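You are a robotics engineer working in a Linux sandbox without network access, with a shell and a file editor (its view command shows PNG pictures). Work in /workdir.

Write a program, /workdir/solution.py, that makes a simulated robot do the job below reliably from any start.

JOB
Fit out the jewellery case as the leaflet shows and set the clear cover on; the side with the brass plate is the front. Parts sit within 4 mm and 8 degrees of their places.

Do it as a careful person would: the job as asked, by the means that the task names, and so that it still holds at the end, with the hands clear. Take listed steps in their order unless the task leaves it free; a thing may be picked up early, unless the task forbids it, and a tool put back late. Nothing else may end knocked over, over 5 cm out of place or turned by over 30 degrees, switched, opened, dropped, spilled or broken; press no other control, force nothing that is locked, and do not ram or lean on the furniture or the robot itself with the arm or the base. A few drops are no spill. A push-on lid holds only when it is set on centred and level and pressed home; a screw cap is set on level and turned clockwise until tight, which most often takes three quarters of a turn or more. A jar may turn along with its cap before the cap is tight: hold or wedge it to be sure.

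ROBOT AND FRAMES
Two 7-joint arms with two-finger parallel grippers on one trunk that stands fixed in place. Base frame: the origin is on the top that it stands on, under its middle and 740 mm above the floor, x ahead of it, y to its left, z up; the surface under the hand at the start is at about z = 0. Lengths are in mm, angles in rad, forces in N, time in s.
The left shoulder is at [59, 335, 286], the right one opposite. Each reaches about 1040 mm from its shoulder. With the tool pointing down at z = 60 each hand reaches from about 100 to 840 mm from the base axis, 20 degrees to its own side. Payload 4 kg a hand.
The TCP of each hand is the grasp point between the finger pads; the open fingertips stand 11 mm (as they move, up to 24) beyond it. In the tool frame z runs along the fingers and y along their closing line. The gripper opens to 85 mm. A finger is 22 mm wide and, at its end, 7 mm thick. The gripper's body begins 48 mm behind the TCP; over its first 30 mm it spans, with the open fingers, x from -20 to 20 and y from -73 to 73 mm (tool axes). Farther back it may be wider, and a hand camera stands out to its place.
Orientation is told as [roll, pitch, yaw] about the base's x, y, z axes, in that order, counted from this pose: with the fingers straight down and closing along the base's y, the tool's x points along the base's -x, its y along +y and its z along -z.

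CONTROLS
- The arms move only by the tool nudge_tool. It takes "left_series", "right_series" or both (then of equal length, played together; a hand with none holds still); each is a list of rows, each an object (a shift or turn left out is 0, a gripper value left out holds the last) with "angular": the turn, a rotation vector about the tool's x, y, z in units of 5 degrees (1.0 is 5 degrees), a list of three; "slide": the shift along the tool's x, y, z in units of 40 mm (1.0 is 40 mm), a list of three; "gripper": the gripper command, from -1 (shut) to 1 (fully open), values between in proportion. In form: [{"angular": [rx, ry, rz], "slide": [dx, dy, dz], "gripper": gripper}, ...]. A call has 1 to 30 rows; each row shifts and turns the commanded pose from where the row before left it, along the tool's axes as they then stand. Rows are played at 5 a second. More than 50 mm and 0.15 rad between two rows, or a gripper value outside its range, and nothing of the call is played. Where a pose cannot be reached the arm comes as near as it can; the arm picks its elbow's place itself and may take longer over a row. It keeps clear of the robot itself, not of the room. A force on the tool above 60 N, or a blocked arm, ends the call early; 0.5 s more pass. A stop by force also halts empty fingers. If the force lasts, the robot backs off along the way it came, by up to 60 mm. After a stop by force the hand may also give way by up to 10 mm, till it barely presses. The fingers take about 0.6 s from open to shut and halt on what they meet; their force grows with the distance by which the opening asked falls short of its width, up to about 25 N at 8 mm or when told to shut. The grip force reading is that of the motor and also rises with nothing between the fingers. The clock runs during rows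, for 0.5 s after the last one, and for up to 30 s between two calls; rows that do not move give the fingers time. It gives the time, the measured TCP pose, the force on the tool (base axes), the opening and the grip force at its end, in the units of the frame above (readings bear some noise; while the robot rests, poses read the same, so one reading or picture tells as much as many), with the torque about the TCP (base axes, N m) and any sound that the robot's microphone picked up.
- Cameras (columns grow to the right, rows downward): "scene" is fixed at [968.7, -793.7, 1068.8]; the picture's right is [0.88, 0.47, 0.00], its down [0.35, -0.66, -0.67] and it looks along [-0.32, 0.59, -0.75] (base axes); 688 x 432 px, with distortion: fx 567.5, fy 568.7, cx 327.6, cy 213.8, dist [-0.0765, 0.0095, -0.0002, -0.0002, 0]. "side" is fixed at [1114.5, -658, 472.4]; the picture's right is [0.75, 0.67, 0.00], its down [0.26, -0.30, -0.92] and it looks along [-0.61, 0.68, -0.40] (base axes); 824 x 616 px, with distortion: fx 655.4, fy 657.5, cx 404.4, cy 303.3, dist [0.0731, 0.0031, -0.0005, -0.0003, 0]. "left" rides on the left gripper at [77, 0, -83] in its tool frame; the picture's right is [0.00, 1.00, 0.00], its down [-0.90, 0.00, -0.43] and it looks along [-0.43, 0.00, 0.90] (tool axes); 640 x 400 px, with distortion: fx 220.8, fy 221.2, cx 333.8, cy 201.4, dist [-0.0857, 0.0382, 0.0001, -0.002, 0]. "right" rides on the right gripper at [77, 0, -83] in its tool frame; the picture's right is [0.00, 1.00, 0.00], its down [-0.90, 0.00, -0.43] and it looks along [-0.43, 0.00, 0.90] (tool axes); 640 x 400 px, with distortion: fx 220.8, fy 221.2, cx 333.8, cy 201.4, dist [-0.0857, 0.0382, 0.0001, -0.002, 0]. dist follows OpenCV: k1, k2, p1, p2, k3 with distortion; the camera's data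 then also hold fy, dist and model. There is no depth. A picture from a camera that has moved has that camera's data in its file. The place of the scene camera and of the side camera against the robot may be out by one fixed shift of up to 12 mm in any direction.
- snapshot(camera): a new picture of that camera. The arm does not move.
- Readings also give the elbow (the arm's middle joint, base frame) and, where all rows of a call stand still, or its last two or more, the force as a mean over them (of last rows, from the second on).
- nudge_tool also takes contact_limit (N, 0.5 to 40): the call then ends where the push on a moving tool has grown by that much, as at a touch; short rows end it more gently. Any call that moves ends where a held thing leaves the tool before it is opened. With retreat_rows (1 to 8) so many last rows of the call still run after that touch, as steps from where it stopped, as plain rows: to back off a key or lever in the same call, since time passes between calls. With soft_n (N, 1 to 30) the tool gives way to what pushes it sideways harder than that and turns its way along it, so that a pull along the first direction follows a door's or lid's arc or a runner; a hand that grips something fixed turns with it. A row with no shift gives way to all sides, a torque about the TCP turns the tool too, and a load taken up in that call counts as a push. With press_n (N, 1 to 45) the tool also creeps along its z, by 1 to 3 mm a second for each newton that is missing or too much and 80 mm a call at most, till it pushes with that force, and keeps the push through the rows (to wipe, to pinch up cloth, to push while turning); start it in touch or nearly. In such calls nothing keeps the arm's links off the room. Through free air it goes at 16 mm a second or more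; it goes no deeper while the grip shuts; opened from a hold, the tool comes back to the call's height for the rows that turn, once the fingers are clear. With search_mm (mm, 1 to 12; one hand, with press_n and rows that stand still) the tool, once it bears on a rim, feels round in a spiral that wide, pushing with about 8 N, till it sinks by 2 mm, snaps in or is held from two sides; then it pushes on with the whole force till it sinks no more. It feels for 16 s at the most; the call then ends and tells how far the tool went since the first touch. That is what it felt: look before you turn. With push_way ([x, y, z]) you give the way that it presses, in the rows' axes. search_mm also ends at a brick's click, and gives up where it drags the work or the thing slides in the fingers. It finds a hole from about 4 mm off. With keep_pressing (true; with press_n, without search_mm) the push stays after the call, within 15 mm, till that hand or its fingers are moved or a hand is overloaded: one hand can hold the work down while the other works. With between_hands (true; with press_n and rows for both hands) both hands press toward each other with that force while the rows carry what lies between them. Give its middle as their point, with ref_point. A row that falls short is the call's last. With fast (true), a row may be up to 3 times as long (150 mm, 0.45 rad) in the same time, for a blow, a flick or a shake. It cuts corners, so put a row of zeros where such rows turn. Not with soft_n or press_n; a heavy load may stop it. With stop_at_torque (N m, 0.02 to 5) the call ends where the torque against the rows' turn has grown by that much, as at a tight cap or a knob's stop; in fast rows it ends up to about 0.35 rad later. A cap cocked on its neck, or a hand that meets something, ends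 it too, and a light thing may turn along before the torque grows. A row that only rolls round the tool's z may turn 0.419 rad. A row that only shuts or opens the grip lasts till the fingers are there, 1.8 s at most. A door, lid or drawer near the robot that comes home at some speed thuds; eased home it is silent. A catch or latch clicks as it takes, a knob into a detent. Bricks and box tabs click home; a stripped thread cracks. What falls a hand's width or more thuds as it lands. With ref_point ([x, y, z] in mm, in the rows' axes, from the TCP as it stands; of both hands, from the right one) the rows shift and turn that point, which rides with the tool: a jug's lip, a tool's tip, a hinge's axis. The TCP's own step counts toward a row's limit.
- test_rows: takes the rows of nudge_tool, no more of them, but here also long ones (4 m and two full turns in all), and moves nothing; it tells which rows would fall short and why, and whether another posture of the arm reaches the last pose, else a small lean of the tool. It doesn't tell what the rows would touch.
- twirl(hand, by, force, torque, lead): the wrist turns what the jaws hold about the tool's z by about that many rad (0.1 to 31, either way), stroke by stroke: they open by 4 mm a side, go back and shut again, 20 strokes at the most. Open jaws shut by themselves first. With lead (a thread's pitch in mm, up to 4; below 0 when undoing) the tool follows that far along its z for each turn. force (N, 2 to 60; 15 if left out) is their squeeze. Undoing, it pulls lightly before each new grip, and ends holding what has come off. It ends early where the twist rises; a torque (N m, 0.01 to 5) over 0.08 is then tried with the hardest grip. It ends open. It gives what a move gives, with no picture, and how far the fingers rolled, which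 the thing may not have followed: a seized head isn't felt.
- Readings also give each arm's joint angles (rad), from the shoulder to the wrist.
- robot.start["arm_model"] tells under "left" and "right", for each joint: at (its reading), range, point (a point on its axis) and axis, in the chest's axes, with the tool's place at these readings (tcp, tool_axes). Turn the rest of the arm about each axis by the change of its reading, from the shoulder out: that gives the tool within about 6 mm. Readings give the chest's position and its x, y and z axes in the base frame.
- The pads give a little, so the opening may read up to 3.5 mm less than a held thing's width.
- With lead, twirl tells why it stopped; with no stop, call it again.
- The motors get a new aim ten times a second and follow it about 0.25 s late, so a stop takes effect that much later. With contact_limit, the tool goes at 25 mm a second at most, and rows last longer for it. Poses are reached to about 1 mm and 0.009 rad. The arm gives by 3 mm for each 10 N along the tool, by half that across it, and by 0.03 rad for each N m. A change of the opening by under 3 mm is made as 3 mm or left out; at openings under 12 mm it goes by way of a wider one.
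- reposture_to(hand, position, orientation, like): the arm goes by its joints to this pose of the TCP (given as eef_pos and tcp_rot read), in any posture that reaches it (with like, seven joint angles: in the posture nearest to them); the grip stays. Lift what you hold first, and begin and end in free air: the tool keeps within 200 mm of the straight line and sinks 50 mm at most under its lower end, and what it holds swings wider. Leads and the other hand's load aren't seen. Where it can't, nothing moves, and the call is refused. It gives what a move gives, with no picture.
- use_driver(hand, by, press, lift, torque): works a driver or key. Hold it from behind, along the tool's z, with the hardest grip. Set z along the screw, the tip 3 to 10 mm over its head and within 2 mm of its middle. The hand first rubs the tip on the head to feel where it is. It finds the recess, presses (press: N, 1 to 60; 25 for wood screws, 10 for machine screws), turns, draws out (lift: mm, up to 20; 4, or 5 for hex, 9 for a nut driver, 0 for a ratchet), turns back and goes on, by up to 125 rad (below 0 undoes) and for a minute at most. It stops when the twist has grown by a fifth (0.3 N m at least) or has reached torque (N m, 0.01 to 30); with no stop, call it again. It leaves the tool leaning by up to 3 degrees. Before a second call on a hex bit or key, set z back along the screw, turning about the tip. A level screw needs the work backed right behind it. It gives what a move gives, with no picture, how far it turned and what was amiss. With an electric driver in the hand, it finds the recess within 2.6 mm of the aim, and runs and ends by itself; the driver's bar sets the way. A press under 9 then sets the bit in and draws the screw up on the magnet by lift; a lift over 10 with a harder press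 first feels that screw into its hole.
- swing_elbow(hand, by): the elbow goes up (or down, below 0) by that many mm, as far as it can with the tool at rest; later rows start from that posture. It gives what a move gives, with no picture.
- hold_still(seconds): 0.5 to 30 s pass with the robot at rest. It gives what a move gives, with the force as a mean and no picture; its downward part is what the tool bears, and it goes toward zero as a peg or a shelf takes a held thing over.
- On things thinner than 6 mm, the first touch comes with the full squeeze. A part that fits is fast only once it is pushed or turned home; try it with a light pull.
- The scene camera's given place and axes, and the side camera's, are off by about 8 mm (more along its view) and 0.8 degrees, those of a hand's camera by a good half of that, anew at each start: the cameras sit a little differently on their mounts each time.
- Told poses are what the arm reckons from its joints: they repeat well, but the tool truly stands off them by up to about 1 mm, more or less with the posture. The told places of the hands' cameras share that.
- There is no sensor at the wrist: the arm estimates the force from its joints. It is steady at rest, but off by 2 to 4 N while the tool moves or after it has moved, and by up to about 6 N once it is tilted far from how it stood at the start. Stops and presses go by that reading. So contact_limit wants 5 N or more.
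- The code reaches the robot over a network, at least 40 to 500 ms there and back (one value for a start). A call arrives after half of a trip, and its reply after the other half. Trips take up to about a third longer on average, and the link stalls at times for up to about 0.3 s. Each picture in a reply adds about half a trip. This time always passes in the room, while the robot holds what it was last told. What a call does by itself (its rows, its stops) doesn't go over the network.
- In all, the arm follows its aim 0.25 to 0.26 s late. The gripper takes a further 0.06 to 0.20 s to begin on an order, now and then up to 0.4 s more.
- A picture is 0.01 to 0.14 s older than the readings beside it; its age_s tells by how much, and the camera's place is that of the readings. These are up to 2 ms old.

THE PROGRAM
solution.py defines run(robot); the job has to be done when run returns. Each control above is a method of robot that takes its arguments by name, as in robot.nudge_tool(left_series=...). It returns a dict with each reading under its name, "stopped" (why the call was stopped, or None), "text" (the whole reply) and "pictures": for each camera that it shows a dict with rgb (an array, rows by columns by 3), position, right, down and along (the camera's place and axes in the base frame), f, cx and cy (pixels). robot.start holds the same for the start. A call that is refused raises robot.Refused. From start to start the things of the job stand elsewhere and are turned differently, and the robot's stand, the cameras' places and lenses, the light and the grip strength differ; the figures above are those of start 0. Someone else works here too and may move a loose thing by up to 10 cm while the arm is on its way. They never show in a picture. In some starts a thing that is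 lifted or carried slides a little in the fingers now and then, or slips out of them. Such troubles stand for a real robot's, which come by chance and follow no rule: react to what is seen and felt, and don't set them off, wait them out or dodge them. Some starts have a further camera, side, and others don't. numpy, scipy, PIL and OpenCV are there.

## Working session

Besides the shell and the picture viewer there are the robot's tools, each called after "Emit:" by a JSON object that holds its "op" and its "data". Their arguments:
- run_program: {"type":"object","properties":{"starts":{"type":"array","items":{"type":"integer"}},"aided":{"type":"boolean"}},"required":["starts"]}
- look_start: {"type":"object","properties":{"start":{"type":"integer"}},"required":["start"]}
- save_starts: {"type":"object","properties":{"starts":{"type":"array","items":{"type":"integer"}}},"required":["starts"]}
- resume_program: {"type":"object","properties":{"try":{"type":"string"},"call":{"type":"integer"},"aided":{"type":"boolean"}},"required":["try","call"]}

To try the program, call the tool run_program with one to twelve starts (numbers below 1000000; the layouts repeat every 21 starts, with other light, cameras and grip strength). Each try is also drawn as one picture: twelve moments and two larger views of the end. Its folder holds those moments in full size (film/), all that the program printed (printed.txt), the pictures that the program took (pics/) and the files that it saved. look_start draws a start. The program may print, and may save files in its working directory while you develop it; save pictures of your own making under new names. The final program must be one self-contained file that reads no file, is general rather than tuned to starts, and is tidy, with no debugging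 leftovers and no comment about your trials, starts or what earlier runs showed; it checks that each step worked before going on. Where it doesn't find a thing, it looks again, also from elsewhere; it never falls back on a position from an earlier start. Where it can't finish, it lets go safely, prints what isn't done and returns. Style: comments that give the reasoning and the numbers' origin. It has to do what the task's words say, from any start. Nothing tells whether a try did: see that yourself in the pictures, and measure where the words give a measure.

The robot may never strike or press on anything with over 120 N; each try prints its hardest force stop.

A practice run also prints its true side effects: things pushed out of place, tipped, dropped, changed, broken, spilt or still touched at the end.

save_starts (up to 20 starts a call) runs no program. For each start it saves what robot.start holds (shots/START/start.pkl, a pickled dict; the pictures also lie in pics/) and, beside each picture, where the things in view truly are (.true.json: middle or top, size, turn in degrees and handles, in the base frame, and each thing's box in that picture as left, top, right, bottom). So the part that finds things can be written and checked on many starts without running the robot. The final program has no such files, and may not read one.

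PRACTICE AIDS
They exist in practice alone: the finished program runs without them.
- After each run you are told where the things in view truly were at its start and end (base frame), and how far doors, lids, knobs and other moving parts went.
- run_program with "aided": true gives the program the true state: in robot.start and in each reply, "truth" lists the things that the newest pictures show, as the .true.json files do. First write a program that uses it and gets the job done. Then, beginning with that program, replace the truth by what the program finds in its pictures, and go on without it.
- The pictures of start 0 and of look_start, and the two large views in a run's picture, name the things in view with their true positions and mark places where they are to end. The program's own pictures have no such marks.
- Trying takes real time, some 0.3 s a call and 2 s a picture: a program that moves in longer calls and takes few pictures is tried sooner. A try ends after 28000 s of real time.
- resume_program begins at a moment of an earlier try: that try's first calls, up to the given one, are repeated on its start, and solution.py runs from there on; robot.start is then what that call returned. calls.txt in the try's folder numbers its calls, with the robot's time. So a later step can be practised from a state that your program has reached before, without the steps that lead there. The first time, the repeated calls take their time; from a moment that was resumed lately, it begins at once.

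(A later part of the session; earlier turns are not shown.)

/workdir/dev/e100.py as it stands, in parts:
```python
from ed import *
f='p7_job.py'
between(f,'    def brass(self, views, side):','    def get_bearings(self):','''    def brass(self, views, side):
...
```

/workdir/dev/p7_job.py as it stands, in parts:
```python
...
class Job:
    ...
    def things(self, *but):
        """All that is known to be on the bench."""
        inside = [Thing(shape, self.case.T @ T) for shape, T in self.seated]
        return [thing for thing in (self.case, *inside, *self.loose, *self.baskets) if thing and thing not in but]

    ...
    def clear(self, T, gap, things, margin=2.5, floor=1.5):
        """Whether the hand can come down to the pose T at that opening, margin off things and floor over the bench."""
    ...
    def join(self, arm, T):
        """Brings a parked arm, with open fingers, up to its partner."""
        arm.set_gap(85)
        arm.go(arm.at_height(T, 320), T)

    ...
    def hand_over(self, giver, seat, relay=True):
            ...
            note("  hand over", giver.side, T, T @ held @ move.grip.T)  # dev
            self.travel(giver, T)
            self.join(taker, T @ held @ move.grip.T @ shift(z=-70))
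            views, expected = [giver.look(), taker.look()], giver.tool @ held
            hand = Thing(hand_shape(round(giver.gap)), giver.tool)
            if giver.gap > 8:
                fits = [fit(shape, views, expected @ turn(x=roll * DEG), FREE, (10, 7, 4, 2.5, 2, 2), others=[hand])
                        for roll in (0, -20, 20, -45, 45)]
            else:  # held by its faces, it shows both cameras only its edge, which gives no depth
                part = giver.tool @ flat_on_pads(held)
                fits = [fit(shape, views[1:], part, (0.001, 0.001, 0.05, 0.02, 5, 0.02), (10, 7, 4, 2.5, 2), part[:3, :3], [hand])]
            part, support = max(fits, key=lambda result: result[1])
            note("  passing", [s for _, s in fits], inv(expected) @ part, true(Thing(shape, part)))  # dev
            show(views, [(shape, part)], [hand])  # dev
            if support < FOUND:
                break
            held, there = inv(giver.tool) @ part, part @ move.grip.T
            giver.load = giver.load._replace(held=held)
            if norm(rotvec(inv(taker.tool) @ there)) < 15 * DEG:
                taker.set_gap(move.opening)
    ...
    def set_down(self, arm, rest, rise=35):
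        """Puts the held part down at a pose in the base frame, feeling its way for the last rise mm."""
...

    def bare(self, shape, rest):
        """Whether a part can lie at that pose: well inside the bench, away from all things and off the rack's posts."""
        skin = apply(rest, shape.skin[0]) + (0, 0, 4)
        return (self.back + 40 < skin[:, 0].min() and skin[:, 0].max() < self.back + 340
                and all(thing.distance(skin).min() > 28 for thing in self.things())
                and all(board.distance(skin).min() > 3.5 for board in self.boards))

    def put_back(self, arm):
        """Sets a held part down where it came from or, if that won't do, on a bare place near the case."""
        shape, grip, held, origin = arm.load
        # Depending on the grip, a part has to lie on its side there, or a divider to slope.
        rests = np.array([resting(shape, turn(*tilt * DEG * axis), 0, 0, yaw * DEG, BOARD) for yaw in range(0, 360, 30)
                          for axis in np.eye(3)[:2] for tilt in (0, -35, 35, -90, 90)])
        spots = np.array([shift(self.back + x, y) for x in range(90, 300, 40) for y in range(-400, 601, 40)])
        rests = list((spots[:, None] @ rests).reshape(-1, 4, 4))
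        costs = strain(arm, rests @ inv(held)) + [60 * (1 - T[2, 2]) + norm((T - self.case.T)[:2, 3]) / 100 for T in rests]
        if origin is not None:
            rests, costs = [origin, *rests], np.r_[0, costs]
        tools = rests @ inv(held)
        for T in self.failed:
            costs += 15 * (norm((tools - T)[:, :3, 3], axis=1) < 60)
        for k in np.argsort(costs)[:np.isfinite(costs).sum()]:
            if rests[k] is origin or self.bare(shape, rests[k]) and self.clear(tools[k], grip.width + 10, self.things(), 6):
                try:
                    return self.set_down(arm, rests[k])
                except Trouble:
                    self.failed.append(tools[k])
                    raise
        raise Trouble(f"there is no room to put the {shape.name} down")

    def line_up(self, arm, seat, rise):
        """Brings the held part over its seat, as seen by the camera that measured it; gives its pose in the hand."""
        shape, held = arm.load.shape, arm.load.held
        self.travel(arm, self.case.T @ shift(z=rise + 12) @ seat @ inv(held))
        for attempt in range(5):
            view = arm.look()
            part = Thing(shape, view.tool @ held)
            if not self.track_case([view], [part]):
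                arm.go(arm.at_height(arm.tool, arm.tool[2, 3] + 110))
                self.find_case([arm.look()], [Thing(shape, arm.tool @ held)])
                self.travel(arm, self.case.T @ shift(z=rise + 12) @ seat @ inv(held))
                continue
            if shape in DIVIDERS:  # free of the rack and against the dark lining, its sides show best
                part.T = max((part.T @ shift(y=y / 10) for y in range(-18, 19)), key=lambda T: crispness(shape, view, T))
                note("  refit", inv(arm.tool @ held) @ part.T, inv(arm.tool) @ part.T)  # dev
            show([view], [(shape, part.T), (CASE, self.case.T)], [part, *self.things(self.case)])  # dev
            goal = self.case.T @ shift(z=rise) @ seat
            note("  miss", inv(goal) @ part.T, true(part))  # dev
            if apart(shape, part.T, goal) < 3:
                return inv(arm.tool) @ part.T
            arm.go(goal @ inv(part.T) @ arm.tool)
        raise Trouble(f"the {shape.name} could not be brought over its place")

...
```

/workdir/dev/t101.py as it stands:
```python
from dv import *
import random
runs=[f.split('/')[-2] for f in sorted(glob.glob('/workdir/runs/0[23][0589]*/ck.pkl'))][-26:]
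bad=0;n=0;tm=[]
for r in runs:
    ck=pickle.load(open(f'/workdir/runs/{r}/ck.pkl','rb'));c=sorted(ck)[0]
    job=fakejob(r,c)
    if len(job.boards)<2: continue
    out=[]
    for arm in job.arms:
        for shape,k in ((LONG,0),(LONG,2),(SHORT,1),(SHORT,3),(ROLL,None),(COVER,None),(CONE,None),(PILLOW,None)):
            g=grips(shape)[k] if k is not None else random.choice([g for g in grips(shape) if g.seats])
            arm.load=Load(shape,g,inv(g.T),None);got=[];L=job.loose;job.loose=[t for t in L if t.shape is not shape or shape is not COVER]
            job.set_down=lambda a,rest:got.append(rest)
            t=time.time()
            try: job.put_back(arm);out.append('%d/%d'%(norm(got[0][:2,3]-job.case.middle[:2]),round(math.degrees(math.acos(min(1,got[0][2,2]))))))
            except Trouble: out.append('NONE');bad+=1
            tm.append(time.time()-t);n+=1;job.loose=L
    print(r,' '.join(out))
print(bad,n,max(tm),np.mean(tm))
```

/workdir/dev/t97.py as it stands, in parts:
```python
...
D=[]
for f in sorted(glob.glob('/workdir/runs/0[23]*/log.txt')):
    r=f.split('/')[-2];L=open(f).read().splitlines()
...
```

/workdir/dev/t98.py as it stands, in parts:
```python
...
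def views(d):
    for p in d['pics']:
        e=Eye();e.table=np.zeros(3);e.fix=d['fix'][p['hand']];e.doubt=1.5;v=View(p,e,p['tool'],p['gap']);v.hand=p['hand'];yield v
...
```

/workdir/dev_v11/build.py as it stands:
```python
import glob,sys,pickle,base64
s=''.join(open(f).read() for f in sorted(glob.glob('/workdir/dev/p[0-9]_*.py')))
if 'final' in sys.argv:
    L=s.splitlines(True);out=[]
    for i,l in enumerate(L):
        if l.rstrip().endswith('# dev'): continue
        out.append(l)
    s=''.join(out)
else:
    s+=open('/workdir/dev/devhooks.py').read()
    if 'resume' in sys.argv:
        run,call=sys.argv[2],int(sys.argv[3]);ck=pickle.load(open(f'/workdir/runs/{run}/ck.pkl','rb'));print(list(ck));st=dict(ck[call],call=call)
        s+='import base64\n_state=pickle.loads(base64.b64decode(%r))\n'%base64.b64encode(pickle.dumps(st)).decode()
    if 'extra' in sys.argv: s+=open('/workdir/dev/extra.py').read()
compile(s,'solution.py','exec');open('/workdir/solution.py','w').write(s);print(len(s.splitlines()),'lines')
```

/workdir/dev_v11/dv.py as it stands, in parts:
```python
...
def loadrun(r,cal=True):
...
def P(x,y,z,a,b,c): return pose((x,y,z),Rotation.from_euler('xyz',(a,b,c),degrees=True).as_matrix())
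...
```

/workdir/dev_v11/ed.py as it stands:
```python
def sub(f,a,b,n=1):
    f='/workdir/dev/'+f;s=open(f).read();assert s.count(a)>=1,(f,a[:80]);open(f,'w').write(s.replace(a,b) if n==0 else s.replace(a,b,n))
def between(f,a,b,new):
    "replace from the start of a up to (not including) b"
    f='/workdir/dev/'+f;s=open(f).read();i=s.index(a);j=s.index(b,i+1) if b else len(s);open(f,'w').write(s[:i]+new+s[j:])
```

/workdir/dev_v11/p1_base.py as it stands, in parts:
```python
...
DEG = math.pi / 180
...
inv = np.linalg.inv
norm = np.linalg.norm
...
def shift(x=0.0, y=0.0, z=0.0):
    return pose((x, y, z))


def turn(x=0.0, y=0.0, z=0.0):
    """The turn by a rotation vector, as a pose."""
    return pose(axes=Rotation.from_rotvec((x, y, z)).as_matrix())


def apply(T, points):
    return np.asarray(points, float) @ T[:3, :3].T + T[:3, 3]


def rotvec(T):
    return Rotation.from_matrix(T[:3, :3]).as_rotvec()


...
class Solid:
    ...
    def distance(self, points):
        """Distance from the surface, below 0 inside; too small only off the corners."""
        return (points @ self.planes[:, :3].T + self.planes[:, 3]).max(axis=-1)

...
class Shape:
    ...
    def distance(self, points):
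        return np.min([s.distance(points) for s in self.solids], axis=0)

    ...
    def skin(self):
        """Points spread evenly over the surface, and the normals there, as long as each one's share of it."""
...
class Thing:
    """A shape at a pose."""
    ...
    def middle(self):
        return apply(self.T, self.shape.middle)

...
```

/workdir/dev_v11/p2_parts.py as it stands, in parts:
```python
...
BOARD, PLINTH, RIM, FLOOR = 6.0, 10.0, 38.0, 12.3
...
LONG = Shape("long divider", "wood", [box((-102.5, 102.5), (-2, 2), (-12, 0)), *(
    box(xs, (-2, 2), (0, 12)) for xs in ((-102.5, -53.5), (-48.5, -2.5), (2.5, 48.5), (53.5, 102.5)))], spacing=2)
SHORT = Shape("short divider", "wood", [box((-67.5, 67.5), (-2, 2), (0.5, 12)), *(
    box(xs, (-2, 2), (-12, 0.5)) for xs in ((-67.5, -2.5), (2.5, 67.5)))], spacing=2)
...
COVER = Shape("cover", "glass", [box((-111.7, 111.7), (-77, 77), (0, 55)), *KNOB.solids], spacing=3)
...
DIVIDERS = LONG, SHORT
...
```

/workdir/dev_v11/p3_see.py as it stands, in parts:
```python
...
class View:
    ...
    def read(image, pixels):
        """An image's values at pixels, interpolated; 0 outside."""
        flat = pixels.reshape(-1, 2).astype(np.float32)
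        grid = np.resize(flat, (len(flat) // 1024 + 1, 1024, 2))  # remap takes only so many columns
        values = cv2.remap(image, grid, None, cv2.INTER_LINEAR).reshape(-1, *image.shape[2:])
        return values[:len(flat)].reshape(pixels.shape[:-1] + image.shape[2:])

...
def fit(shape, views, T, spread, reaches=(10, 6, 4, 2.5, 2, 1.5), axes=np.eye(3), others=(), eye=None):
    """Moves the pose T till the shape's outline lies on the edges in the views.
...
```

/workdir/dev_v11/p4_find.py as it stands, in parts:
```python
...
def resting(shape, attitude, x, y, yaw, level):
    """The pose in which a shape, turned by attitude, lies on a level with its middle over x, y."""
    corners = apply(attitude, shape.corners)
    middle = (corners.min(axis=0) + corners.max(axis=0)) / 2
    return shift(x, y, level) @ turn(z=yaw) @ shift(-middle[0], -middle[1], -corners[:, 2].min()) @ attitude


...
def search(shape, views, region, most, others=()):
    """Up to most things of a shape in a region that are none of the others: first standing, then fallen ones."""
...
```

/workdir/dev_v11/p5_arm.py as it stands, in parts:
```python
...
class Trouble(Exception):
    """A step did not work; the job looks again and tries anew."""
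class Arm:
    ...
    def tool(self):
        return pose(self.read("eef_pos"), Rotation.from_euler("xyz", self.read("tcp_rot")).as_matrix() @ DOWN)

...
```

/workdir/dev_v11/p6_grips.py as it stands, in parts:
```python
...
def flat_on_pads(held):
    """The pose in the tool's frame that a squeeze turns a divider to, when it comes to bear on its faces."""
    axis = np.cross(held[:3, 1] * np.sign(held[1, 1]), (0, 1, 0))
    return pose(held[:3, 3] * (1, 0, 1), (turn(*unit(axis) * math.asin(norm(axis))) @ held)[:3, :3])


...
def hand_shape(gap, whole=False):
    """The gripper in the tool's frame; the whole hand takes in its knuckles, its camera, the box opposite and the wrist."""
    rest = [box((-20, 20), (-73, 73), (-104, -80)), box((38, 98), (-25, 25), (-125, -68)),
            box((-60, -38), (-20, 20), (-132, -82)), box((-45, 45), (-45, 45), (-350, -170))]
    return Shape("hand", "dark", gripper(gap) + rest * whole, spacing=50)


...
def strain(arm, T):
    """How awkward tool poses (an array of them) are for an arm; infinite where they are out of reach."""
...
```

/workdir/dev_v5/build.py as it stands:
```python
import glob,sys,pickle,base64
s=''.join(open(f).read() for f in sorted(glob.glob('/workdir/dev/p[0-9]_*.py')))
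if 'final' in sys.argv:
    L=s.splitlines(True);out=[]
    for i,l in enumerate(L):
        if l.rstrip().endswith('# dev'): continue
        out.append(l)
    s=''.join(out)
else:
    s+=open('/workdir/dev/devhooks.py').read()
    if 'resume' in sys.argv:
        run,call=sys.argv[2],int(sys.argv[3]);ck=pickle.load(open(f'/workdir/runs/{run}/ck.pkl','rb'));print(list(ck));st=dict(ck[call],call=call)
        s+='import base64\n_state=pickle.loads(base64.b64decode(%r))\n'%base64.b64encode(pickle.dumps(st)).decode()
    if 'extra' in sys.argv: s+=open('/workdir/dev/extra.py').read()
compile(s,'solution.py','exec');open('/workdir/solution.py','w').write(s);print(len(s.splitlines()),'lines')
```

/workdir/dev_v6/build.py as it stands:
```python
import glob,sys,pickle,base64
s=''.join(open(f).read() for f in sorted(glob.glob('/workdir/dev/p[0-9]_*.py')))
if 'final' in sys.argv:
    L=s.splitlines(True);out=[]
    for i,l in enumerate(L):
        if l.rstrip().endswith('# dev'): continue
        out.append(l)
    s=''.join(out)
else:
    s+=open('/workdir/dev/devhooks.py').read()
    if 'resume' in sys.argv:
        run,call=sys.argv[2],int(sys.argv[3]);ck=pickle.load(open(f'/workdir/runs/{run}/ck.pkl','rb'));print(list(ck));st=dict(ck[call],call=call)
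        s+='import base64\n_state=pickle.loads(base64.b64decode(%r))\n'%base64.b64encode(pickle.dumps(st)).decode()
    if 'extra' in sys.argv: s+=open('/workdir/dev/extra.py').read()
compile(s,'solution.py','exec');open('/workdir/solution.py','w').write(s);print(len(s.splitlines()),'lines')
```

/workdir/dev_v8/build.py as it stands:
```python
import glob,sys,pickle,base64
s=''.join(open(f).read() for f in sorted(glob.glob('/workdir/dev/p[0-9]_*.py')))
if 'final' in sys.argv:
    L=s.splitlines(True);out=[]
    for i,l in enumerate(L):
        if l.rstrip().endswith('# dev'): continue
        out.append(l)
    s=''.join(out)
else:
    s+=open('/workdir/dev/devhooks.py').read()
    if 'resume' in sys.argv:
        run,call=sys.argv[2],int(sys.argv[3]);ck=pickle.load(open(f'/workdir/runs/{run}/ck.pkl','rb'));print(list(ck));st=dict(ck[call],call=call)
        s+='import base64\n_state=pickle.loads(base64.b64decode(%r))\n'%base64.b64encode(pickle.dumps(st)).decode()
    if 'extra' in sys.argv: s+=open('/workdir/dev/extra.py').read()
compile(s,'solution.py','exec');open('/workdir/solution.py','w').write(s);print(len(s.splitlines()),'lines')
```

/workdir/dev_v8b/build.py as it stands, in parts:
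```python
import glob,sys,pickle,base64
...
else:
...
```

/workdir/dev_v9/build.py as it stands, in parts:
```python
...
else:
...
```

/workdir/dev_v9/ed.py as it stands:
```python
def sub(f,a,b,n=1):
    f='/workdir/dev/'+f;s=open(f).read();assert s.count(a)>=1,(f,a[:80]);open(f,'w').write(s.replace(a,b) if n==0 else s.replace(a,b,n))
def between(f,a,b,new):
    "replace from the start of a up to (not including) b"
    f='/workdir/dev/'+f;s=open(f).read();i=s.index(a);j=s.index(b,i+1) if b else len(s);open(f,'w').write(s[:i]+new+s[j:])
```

View /workdir/v/pass.jpg

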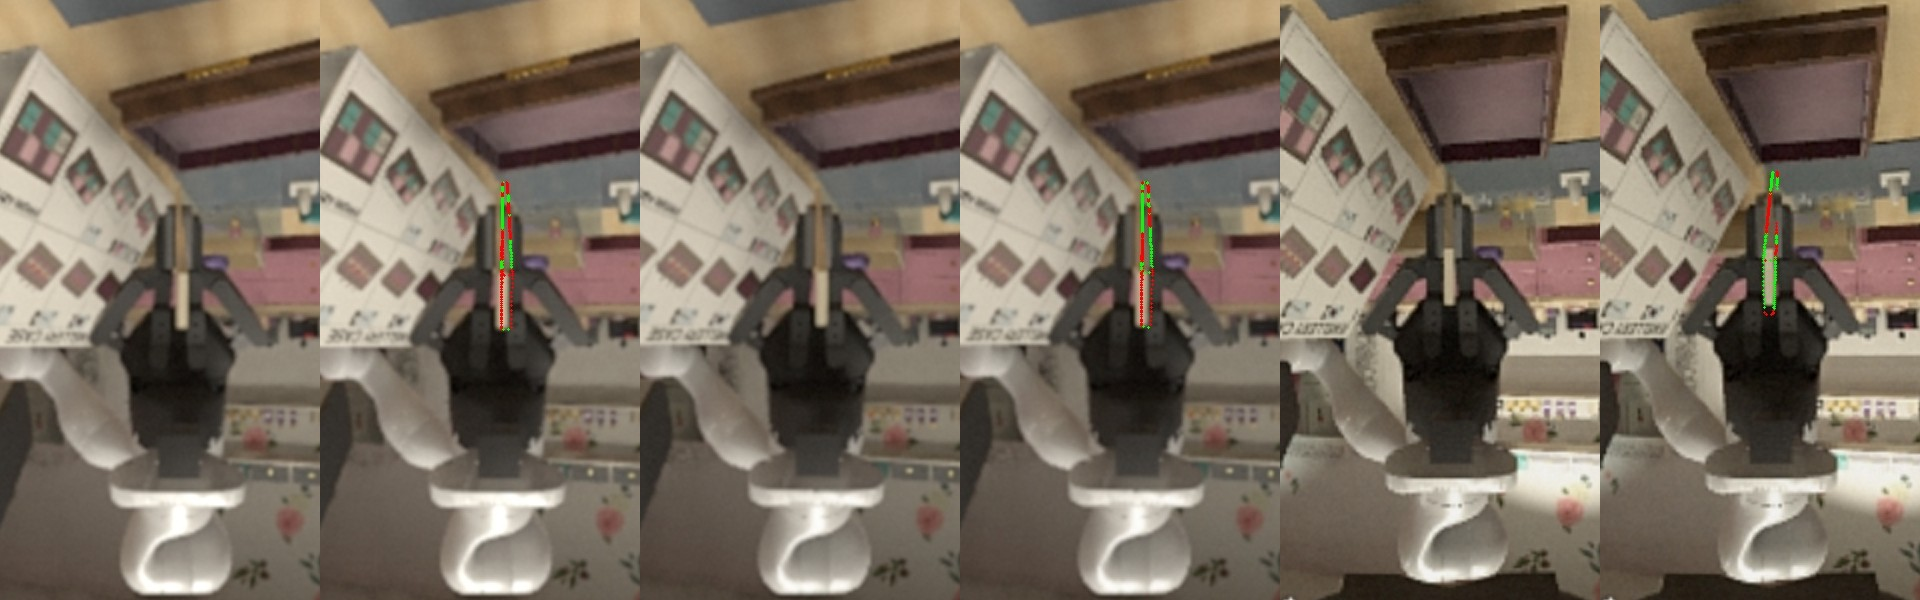

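```bash
cd /workdir/dev; cat > t103.py <<'E'
from dv import *
import re
def G(s): return P(*map(float,s.replace('|',' ').split()))
for f in sorted(glob.glob('/workdir/runs/0[23]*/log.txt')):
    r=f.split('/')[-2];L=open(f).read().splitlines();V=None
    for i,l in enumerate(L):
        if ' inspect ' in l: ins=G(re.search('<(.*?)>',l)[1]);sh=LONG if 'long' in l else SHORT;first=False
        if '  again' in l: ins=G(re.search('<(.*?)>',l)[1])
        if '  scoop' in l: first=True;n=0
        if ' gripped ' in l and first:
            n+=1;first=n==1;tool=G(re.search('<(.*?)>',l)[1])
        if re.search(r'passing \[[0-9.]*\] ',l) and first:
            if V is None: V,e,t=loadrun(r)
            a,b=(V[int(L[i+k].split()[-1])] for k in(1,2))
            part=a.tool@flat_on_pads(inv(tool)@ins);hand=Thing(hand_shape(4),a.tool);out=[]
            for reaches in((10,7,4,2.5,2),(4,2.5,2),(3,2.5,2),(2.5,2,2)):
                T,s=fit(sh,[b],part,(0.001,0.001,0.05,0.02,5,0.02),reaches,part[:3,:3],[hand]);d=inv(part)@T
                out.append('%.2f y%5.1f r%4.1f'%(s,d[1,3],rotvec(d)[2]/DEG))
            for reaches in((3,2.5,2),):
                T,s=fit(sh,[b],part,(0.001,0.001,0.002,0.02,5,0.02),reaches,part[:3,:3],[hand]);d=inv(part)@T
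                out.append('%.2f y%5.1f r%4.1f'%(s,d[1,3],rotvec(d)[2]/DEG))
            print(r,sh.name[:5],' | '.join(out),l.split('passing')[1][:7])
E
python3 t103.py
```

```text
024_start61 long  0.63 y -4.8 r 2.0 | 0.83 y -1.8 r 0.2 | 0.83 y -1.8 r 0.2 | 0.83 y -1.8 r 0.2 | 0.83 y -1.8 r 0.1  [0.61]
026_start16 long  0.60 y -1.6 r 1.6 | 0.64 y -1.7 r 1.6 | 0.83 y  1.1 r-0.1 | 0.83 y  1.1 r-0.1 | 0.84 y  1.0 r-0.0  [0.62]
026_start8 long  0.68 y  2.3 r-0.5 | 0.78 y  1.9 r-0.2 | 0.73 y  2.1 r-0.3 | 0.73 y  2.1 r-0.3 | 0.70 y  1.9 r-0.1  [0.72]
026_start8 long  0.79 y  1.7 r-0.0 | 0.56 y  0.0 r 1.2 | 0.75 y  2.2 r-0.3 | 0.74 y  2.2 r-0.3 | 0.76 y  2.1 r-0.1  [0.53]
027_start29 long  0.83 y  0.1 r 0.3 | 0.84 y  0.1 r 0.4 | 0.84 y  0.1 r 0.4 | 0.84 y  0.1 r 0.3 | 0.79 y  0.1 r 0.1  [0.89]
027_start37 long  0.54 y -1.0 r 1.9 | 0.64 y -0.3 r 1.6 | 0.74 y  2.3 r-0.0 | 0.78 y -2.2 r-0.1 | 0.78 y  2.4 r-0.1  [0.58]
028_start29 long  0.60 y  3.9 r-1.6 | 0.84 y  0.9 r 0.1 | 0.85 y  0.9 r 0.1 | 0.84 y  0.9 r 0.1 | 0.85 y  0.9 r 0.1  [0.54]
028_start37 long  0.49 y -1.7 r 2.2 | 0.57 y -0.5 r 1.4 | 0.80 y  2.2 r-0.2 | 0.79 y  2.2 r-0.3 | 0.79 y  2.1 r-0.1  [0.51]
029_start113 long  0.80 y  3.5 r-1.8 | 0.96 y  1.0 r-0.2 | 0.96 y  1.0 r-0.2 | 0.96 y  1.0 r-0.2 | 0.96 y  0.9 r-0.1  [0.83]
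030_start114 short 0.51 y  8.4 r 0.4 | 0.37 y  1.9 r-0.2 | 0.36 y  1.9 r-0.2 | 0.39 y  1.6 r 0.0 | 0.41 y  1.7 r-0.0  [0.44]
030_start121 long  0.51 y -3.1 r 0.6 | 0.64 y  0.5 r 0.5 | 0.85 y  0.9 r 0.1 | 0.85 y  0.9 r 0.1 | 0.86 y  1.0 r 0.1  [0.50]
030_start124 long  0.58 y -1.0 r 1.3 | 0.62 y -0.9 r 1.3 | 0.96 y  1.6 r-0.2 | 0.96 y  1.6 r-0.2 | 0.95 y  1.5 r-0.1  [0.60]
036_start121 long  0.47 y -0.2 r 1.1 | 0.76 y  1.0 r 0.1 | 0.73 y  1.3 r-0.2 | 0.73 y  1.3 r-0.2 | 0.72 y  1.2 r-0.0  [0.41]
036_start121 long  0.40 y -3.1 r 1.1 | 0.43 y -0.5 r 1.4 | 0.73 y  1.3 r-0.0 | 0.73 y  1.3 r-0.0 | 0.73 y  1.3 r 0.0  [0.46]
```

```bash
cd /workdir/dev; python3 - <<'E'
from ed import *
f='p7_job.py'
between(f,'    def bare(self, shape, rest):','    def line_up(self, arm, seat, rise):','''    def bare(self, shape, rest):
        """Whether a part can be left at that pose: well inside the bench, away from all things and off the rack's posts."""
        shadow = apply(rest, shape.skin[0]) * (1, 1, 0)
        if shape in DIVIDERS and abs(rest[2, 1]) < 0.4:  # on its edge, it wouldn't show against the wooden bench
            if not any(board.distance(shadow[::10] + (0, 0, BOARD / 2)).max() < 0 for board in self.boards):
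                return False
        return (self.back + 40 < shadow[:, 0].min() and shadow[:, 0].max() < self.back + 340
                and all(thing.distance(shadow + (0, 0, 15)).min() > 25 for thing in self.things())
                and all(board.distance(shadow + (0, 0, BOARD + 5)).min() > 4.5 for board in self.boards))

    def put_back(self, arm):
        """Sets a held part down where it came from or, if that won't do, on a bare place near the case."""
        shape, grip, held, origin = arm.load
        tilts = np.radians((0, -35, 35, -90, 90))  # depending on the grip, a part has to lean or lie on its side
        rests = np.array([resting(shape, turn(y=slope) @ turn(x=roll), 0, 0, yaw * DEG, BOARD)
                          for yaw in range(0, 360, 30) for slope in tilts for roll in tilts])
        spots = np.array([shift(self.back + x, y) for x in range(90, 300, 30) for y in range(-400, 601, 30)])
        rests = (spots[:, None] @ rests).reshape(-1, 4, 4)
        costs = strain(arm, rests @ inv(held)) + 60 * (1 - rests[:, 2, 2]) + norm((rests - self.case.T)[:, :2, 3], axis=1) / 100
        if origin is not None:
            rests, costs = np.vstack([[origin], rests]), np.r_[0, costs]
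        tools = rests @ inv(held)
        for T in self.failed:
            costs += 15 * (norm((tools - T)[:, :3, 3], axis=1) < 60)
        for k in np.argsort(costs)[:np.isfinite(costs).sum()]:
            if (k == 0 and origin is not None
                    or self.bare(shape, rests[k]) and self.clear(tools[k], grip.width + 10, self.things(), 6)):
                try:
                    return self.set_down(arm, rests[k])
                except Trouble:
                    self.failed.append(tools[k])
                    raise
        raise Trouble(f"there is no room to put the {shape.name} down")

''')
sub(f,'''            else:  # held by its faces, it shows both cameras only its edge, which gives no depth
                part = giver.tool @ flat_on_pads(held)
                fits = [fit(shape, views[1:], part, (0.001, 0.001, 0.05, 0.02, 5, 0.02), (10, 7, 4, 2.5, 2), part[:3, :3], [hand])]
''','''            else:  # held by its faces, it shows only its edge; but the pads fix all else than the arms' errors
                part = giver.tool @ flat_on_pads(held)
                fits = [fit(shape, views[1:], part, (0.001, 0.001, 0.002, 0.02, 5, 0.02), (3, 2.5, 2), part[:3, :3], [hand])]
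''')
sub('t101.py',"'%d/%d'%(norm(got[0][:2,3]-job.case.middle[:2]),round(math.degrees(math.acos(min(1,got[0][2,2])))))","'%d/%d'%(norm(got[0][:2,3]-job.case.middle[:2]),round(math.degrees(math.acos(min(1,got[0][2,2])))))")
sub('t101.py',"job.loose=[t for t in L if t.shape is not shape or shape is not COVER]","one=[t for t in L if t.shape is shape][:1];job.loose=[t for t in L if t not in one]")
E
python3 t101.py | tail -27
```

```text
028_start63 287/35 238/48 214/0 272/35 124/0 544/0 173/0 173/0 313/0 424/48 272/0 127/48 173/0 NONE 173/0 195/0
028_start64 278/0 251/48 230/0 251/35 140/0 NONE 140/0 140/0 521/35 278/35 430/35 251/35 167/0 NONE 430/0 430/0
029_start105 286/35 238/48 213/0 272/35 127/0 543/0 195/0 195/0 312/0 423/48 272/0 126/48 127/0 NONE 195/0 195/0
029_start106 276/0 248/48 228/0 248/35 138/0 538/35 139/0 139/0 523/35 288/35 432/35 248/35 164/0 522/0 431/0 431/0
029_start107 256/35 432/48 237/35 262/35 145/0 523/0 169/0 170/0 262/0 433/48 237/0 169/48 145/0 508/35 174/0 170/35
029_start108 273/0 518/48 232/0 236/35 201/0 538/35 229/0 366/0 518/35 273/35 434/35 236/35 201/0 552/0 229/0 460/0
029_start109 255/35 255/48 210/0 227/35 454/0 NONE 450/0 365/0 283/0 511/48 255/0 219/35 361/0 NONE 331/0 361/0
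029_start110 236/35 531/48 218/0 226/35 402/0 579/48 472/0 378/0 531/35 264/35 226/35 226/35 442/0 564/0 509/0 475/0
029_start111 274/0 245/48 265/0 332/35 357/0 NONE 481/0 388/0 274/0 274/48 245/0 245/35 357/0 NONE 359/35 385/35
029_start112 278/0 251/48 225/0 464/48 433/35 541/35 287/0 352/0 524/35 278/35 436/35 439/48 178/0 525/0 287/0 434/0
029_start113 268/0 484/48 208/0 268/35 165/0 573/0 165/0 165/0 238/35 484/48 238/0 209/35 145/0 NONE 165/0 163/35
029_start114 222/35 547/48 202/0 211/35 132/0 566/35 158/0 356/0 547/35 525/48 211/35 211/35 132/0 580/0 158/0 458/0
029_start115 197/0 182/48 195/0 281/35 139/0 NONE 139/0 168/0 498/35 308/35 179/35 281/35 200/0 NONE 200/0 405/0
030_start114 223/35 547/48 202/0 212/35 132/0 NONE 158/0 158/0 547/35 524/48 212/35 212/35 158/0 580/0 488/0 158/0
030_start116 135/35 168/48 209/0 249/35 162/0 NONE 135/0 135/0 138/35 167/48 222/0 209/35 162/0 NONE 135/0 147/0
030_start117 238/0 208/48 234/0 208/35 165/0 NONE 165/0 165/0 216/35 208/35 179/35 208/35 165/0 NONE 165/0 462/0
030_start118 153/0 250/48 153/0 221/35 540/35 NONE 487/35 404/0 536/35 250/35 221/35 221/35 477/0 NONE 485/0 485/0
030_start119 440/35 407/48 198/0 222/35 132/0 NONE 132/0 132/0 132/48 407/48 202/0 203/35 132/0 NONE 132/35 132/0
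030_start120 480/48 540/48 210/0 229/35 133/0 280/35 151/0 151/0 540/35 512/48 229/35 229/35 134/0 600/0 151/0 151/0
030_start121 285/0 196/48 225/0 285/35 133/0 NONE 137/0 137/0 256/35 261/35 256/0 226/35 137/0 NONE 148/0 137/0
030_start122 388/48 513/48 206/0 212/35 328/0 563/35 466/35 326/0 543/35 488/48 212/35 212/35 399/0 577/0 458/0 458/0
030_start123 275/35 429/48 249/0 235/48 369/0 274/0 430/0 374/0 275/35 429/48 250/0 257/35 181/0 274/0 431/35 370/0
030_start124 270/0 148/48 216/0 238/35 151/0 610/0 151/0 173/0 240/35 148/48 238/0 208/35 161/0 NONE 148/0 161/0
030_start125 122/35 177/48 210/0 243/35 152/0 NONE 152/0 177/0 296/0 155/48 269/0 211/35 126/0 NONE 152/0 177/0
030_start13 153/0 249/48 153/0 220/35 478/35 NONE 511/35 404/0 536/35 249/35 220/35 220/35 446/0 NONE 507/0 486/0
035_start221 139/35 172/48 210/0 251/35 166/0 NONE 139/0 139/0 142/35 172/48 223/0 209/35 165/0 NONE 139/0 142/0
29 416 1.4810051918029785 0.23492422986489075
```

```bash
cd /workdir; python3 dev/build.py resume 030_start121 75 extra
```

```text
[75, 165, 217, 255, 291, 329, 369, 405, 441, 481, 518, 557, 596]
1941 lines
```

Emit:
{"op": "resume_program", "data": {"try": "030_start121", "call": 75, "aided": true}}

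```text
start 121: the program ran to its end; ended at 424 s after 168 calls; force stops 0; side effects: none; picture: runs/037_start121/film.png
truly, at the start (base frame, mm): jewellery case middle [519.0, -25.0, 19.0], turned -171.0 degrees; long divider middle [445.0, 265.0, 18.0], turned 90.0 degrees; short divider middle [595.0, 180.0, 18.0], turned 180.0 degrees; short divider middle [595.0, 230.0, 18.0], turned 180.0 degrees; short divider middle [595.0, 280.0, 18.0], turned 180.0 degrees; ring roll middle [615.0, -395.0, 25.0], turned -39.0 degrees; ring roll middle [675.0, -298.0, 25.0], turned 99.0 degrees; ring roll middle [697.0, -240.0, 25.0], turned 9.0 degrees; ring roll middle [660.0, -192.0, 25.0], turned 180.0 degrees; watch pillow middle [617.0, 330.0, 25.0], turned -1.0 degrees; watch pillow middle [550.0, 350.0, 25.0], turned 90.0 degrees; ring cone middle [595.0, -285.0, 30.0], turned 180.0 degrees; case cover middle [482.0, -285.0, 47.0], turned 90.0 degrees; cover board middle [550.0, -285.0, 3.0], turned 90.0 degrees; divider rack middle [550.0, 265.0, 8.0], turned 90.0 degrees; case leaflet middle [272.0, -88.0, 133.0], turned 92.0 degrees
truly, at the end (base frame, mm): jewellery case middle [520.0, -24.0, 19.0], turned -171.0 degrees; long divider middle [521.0, -24.0, 24.0], turned -171.0 degrees; short divider middle [593.0, 179.0, 18.0], turned -180.0 degrees; short divider middle [593.0, 229.0, 18.0], turned -180.0 degrees; short divider middle [521.0, -24.0, 24.0], turned 99.0 degrees; ring roll middle [615.0, -395.0, 25.0], turned -39.0 degrees; ring roll middle [675.0, -298.0, 25.0], turned 99.0 degrees; ring roll middle [697.0, -240.0, 25.0], turned 9.0 degrees; ring roll middle [660.0, -192.0, 25.0], turned 180.0 degrees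; watch pillow middle [615.0, 329.0, 25.0], turned -1.0 degrees; watch pillow middle [548.0, 349.0, 25.0], turned 90.0 degrees; ring cone middle [595.0, -285.0, 30.0], turned 180.0 degrees; case cover middle [482.0, -285.0, 47.0], turned 90.0 degrees; purple t-shirt middle [375.0, -544.0, 40.0], its own corners (two of the hem, then the upper outer ends) [[379.0, -464.0, 6.0], [398.0, -539.0, 5.0], [277.0, -560.0, 5.0], [448.0, -484.0, 7.0]], the middle of its top edge [323.0, -634.0, 5.0], 17% lying open; blue jeans middle [369.0, 514.0, 40.0], its own corners (two of the hem, then the upper outer ends) [[500.0, 538.0, 45.0], [394.0, 614.0, 29.0], [290.0, 614.0, 6.0], [343.0, 516.0, 10.0]], the middle of its top edge [285.0, 529.0, 5.0], 22% lying open; returns basket middle [365.0, -535.0, 43.0], turned 180.0 degrees
truly, parts that move: pink card box right lid wing turns from 90 (shut) to 0 (open) degrees: 0 at the start, 0 to 0 on the way, 0 at the end; pink card box right back ear turns from 90 (shut) to 0 (open) degrees: 0 at the start, 0 to 0 on the way, 0 at the end; pink card box right front ear turns from 90 (shut) to 0 (open) degrees: -0 at the start, -0 to -0 on the way, -0 at the end; pink card box right side turns from 90 (shut) to 0 (open) degrees: 0 at the start, 0 to 0 on the way, 0 at the end
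practice: put the end-held divider down
The case is fitted out and covered.
```

```bash
cd /workdir; grep -v "    pic\|  case \|found ring\|found watch\|found cover\|    try" runs/037_start121/log.txt | cut -c1-200 | head -50
```

```text
75 0s ==== 0 long divider
87 21s inspect long divider <444.5 265.4 18.0|-0.0 0.0 89.9> 0.92 was <443.2 266.3 19.1|6.2 -0.1 90.0> ERR(-0 0 0|-0 tilt 0/0)
96 46s   scoop right -13.00 4.00 16.00 short by -0.70 [-0.4 -1.2  4.5]
97 51s gripped long divider 4.10 31.9 <445.0 253.6 29.7|179.7 -0.1 89.9> [1.6 1.4 4. ]
98 53s   hand over right <496.0 160.0 195.0|180.0 -30.0 75.0> <524.3 267.3 245.8|-179.6 60.1 75.6>
99 57s not there <0.2 -1.0 2.7|0.1 -0.1 -0.1> <435.8 241.3 192.3|179.8 0.0 90.0> [ 1.3  0.5 -0.1] [ 0.8  1.2 -0.8  0.4  0.8  1.7  0.4]
109 89s   passing [0.68] <-0.0 0.1 -0.0|-0.3 0.0 -0.1> ERR(1 1 1|-0 tilt 30/30)
118 121s gripped long divider 4.10 32.4 <523.9 266.0 245.2|179.9 59.8 74.7> [ 1.9  3.4 -0.5]
121 128s   in hand 0.81 moved <0.0 0.2 -0.3|-0.0 0.0 -0.0> ERR(0 2 1|-0 tilt 30/30)
121 128s TROUBLE practice: put the end-held divider down 
122 131s SET DOWN left <486.0 230.0 74.6|0.0 -35.0 90.0>
130 160s   at <486.0 319.1 163.9|179.7 55.3 89.7>
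163 225s   find case [0.79 0.27 0.79 0.12 0.13] <0.3 1.9 -0.4|0.2 0.0 -0.0> ERR(0 -1 -0|-0 tilt 0/0)
163 226s boards [<548.3 265.3 -0.0|0.0 -0.0 -0.0> <549.8 -286.6 -0.0|-0.0 -0.0 -0.1>] baskets [<365.3 -537.2 0.0|0.0 -0.0 -0.0> <365.9 513.4 -0.0|-0.0 -0.0 -0.1>]
163 233s found long divider <485.2 251.9 18.0|0.0 0.0 90.0> ERR(-1 2 -0|-0 tilt 0/0)
163 233s found short divider <593.2 281.5 20.0|3.6 -0.1 0.1> ERR(0 3 2|0 tilt 4/0)
163 233s ==== 0 long divider
163 233s   plan 10.96 
173 259s inspect long divider <485.6 250.5 18.0|-0.0 0.0 89.7> 0.95 was <485.2 251.9 18.0|0.0 0.0 90.0> ERR(-0 1 0|-0 tilt 0/0)
173 259s   plan 10.97 
177 266s gripped long divider 4.10 32.2 <485.8 225.3 34.8|-180.0 0.0 -90.4> [ 0.5 -0.9  1.3]
178 267s   in hand 1.00 moved <0.5 0.5 -0.0|0.0 -0.0 -0.0> ERR(-1 1 0|-0 tilt 0/0)
184 280s   refit <0.0 -0.6 0.9|0.0 0.0 0.0> <-25.0 -0.1 17.0|-180.0 -0.0 -180.0>
184 280s   miss <0.1 1.3 12.4|0.3 -0.1 0.1> ERR(0 1 2|-0 tilt 0/2)
186 283s   refit <0.1 -0.5 1.3|0.0 0.0 0.0> <-25.1 0.0 16.6|-180.0 -0.0 -180.0>
186 283s   miss <-0.1 -0.4 0.1|0.2 -0.1 0.1> ERR(-0 0 2|-0 tilt 0/2)
188 300s STOP stopped in row 22 (left hand): the force on the tool changed by as much as was asked <544.2 -19.9 41.8|180.0 0.1 9.0> 4.10 [ 0.8 -0.8  0.6] [366. 170. 527.]
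188 300s   inserted, short by 0.64 0.00 [0.00 0.00 0] [ 0.8 -0.8  0.6] 4.10
201 316s   check 0.90 0.98 <0.2 -0.1 -0.0|-0.0 -0.0 -0.1> ERR(-0 1 1|-0 tilt 0/0)
201 316s ==== 1 short divider
201 316s   plan 10.27 
212 333s inspect short divider <592.8 279.9 18.0|-0.0 -0.0 -0.2> 0.92 was <593.2 281.5 20.0|3.6 -0.1 0.1> ERR(-0 1 0|-0 tilt 0/0)
212 333s   plan 10.26 
216 340s gripped short divider 4.10 31.3 <572.5 279.9 41.7|180.0 0.0 -0.3> [ 0.  -0.5  1. ]
217 342s   in hand 1.00 moved <0.1 -0.4 -0.0|-0.0 0.0 -0.0> ERR(-0 -0 0|-0 tilt 0/0)
222 355s   refit <-0.5 0.4 1.2|-0.0 0.0 0.0> <20.1 0.0 23.6|180.0 0.0 0.0>
222 355s   miss <-0.3 0.2 13.5|0.0 -0.1 -0.0> ERR(-1 0 3|0 tilt 0/3)
224 359s   refit <-1.0 0.2 1.2|-0.0 0.0 0.0> <19.6 0.1 23.6|180.0 0.0 0.0>
224 359s   miss <0.6 -0.2 0.1|-0.0 -0.1 0.0> ERR(-0 0 2|0 tilt 0/3)
225 368s STOP stopped in row 22 (left hand): the force on the tool changed by as much as was asked <517.0 -3.4 61.1|180.0 -0.2 -81.0> 4.10 [-0.1 -2.   1.5] [387.  234.  531.8]
225 368s   inserted, short by 13.10 0.00 [0.00 0.00 0] [-0.1 -2.   1.5] 4.10
226 375s STOP stopped in row 5 (left hand): it sank and bears again, or is held from two sides <516.7 -3.2 48.8|-179.8 -2.3 -80.8> 4.10 [-0.4  0.2  1.7] [389.9 240.1 531.1]
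227 377s   searched, short by 3.00 0.00 [-0.3 -0.2 -0.5]
240 397s   check 0.97 1.00 <0.3 0.1 0.0|0.0 0.0 0.1> ERR(-1 1 0|0 tilt 0/0)
243 407s end
```

```bash
cd /workdir; python3 dev/build.py final; python3 dev/lint.py; rm -rf dev_v12; cp -r dev dev_v12; cp solution.py dev_v12/final_v12.py; cat dev/verify.py; head -c 700 dev/ends031.txt
```

```text
1817 lines
unused def run
go unused local {'attempt'}
hand_over unused local {'attempt'}
line_up unused local {'attempt'}
withdraw unused local {'attempt'}
unused global _
135 13
import sys,math,numpy as np
# case; long; 3 short; 4 rolls; 2 pillows; cone; cover   (x y z turn)
E=open(sys.argv[1]).read().strip().splitlines()
seats=dict(L=[(0,0,24,0)],S=[(x,0,24,90) for x in(0,-51,51)],R=[(x,y,31,0) for x in(-25.5,76.5) for y in(-49.5,-18)],P=[(x,33.5,31,0) for x in(-76.5,25.5)],C=[(-76.5,-33.5,36,0)],V=[(0,0,53,0)])
for l in E:
    k,r=l.split(':');v=[[float(a) for a in p.split()] for p in r.split(';')];c=v[0];a=math.radians(c[3]);out=[];used=set()
    for kind,p in zip('LSSSRRRRPPCV',v[1:]):
        dx,dy=p[0]-c[0],p[1]-c[1];x,y=dx*math.cos(a)+dy*math.sin(a),-dx*math.sin(a)+dy*math.cos(a)
        s=min(seats[kind],key=lambda s:math.hypot(x-s[0],y-s[1]));used.add((kind,s))
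        out.append((math.dist((x,y,p[2]),s[:3]),abs((p[3]-c[3]-s[3]+90)%180-90),kind))
    print(k,len(used),'seats; worst %.1f mm (%s), %.0f deg'%(max(out)[0],max(out)[2],max(o[1] for o in out)))
200:526 -12 19 90;525 -12 24 90;525 39 24 -180;526 -63 24 -180;526 -12 24 -180;543 65 31 90;574 65 31 90;575 -37 31 90;544 -38 31 -89;492 -87 31 -90;491 12 31 -90;559 -89 36 -89;526 -12 53 90
201:530 204 19 14;530 204 24 14;530 204 24 104;480 192 24 104;579 217 24 104;509 181 31 -166;615 175 31 -166;517 150 31 14;608 205 31 -165;545 243 31 -166;448 219 31 -166;464 154 36 -166;530 204 53 -166
202:543 190 19 87;543 191 24 -92;543 191 24 177;541 140 24 177;545 241 24 177;564 266 31 87;559 164 31 87;596 265 31 87;591 163 31 87;510 218 31 -93;505 115 31 87;572 113 36 87;543 191 53 87
203:491 -4 19 94;492 -4 24 94;488 47 24 -176;492 -4 24 -175;496 -55 24 -176;512 -28 31 -86;535 77 31 94;543 -25 31
```

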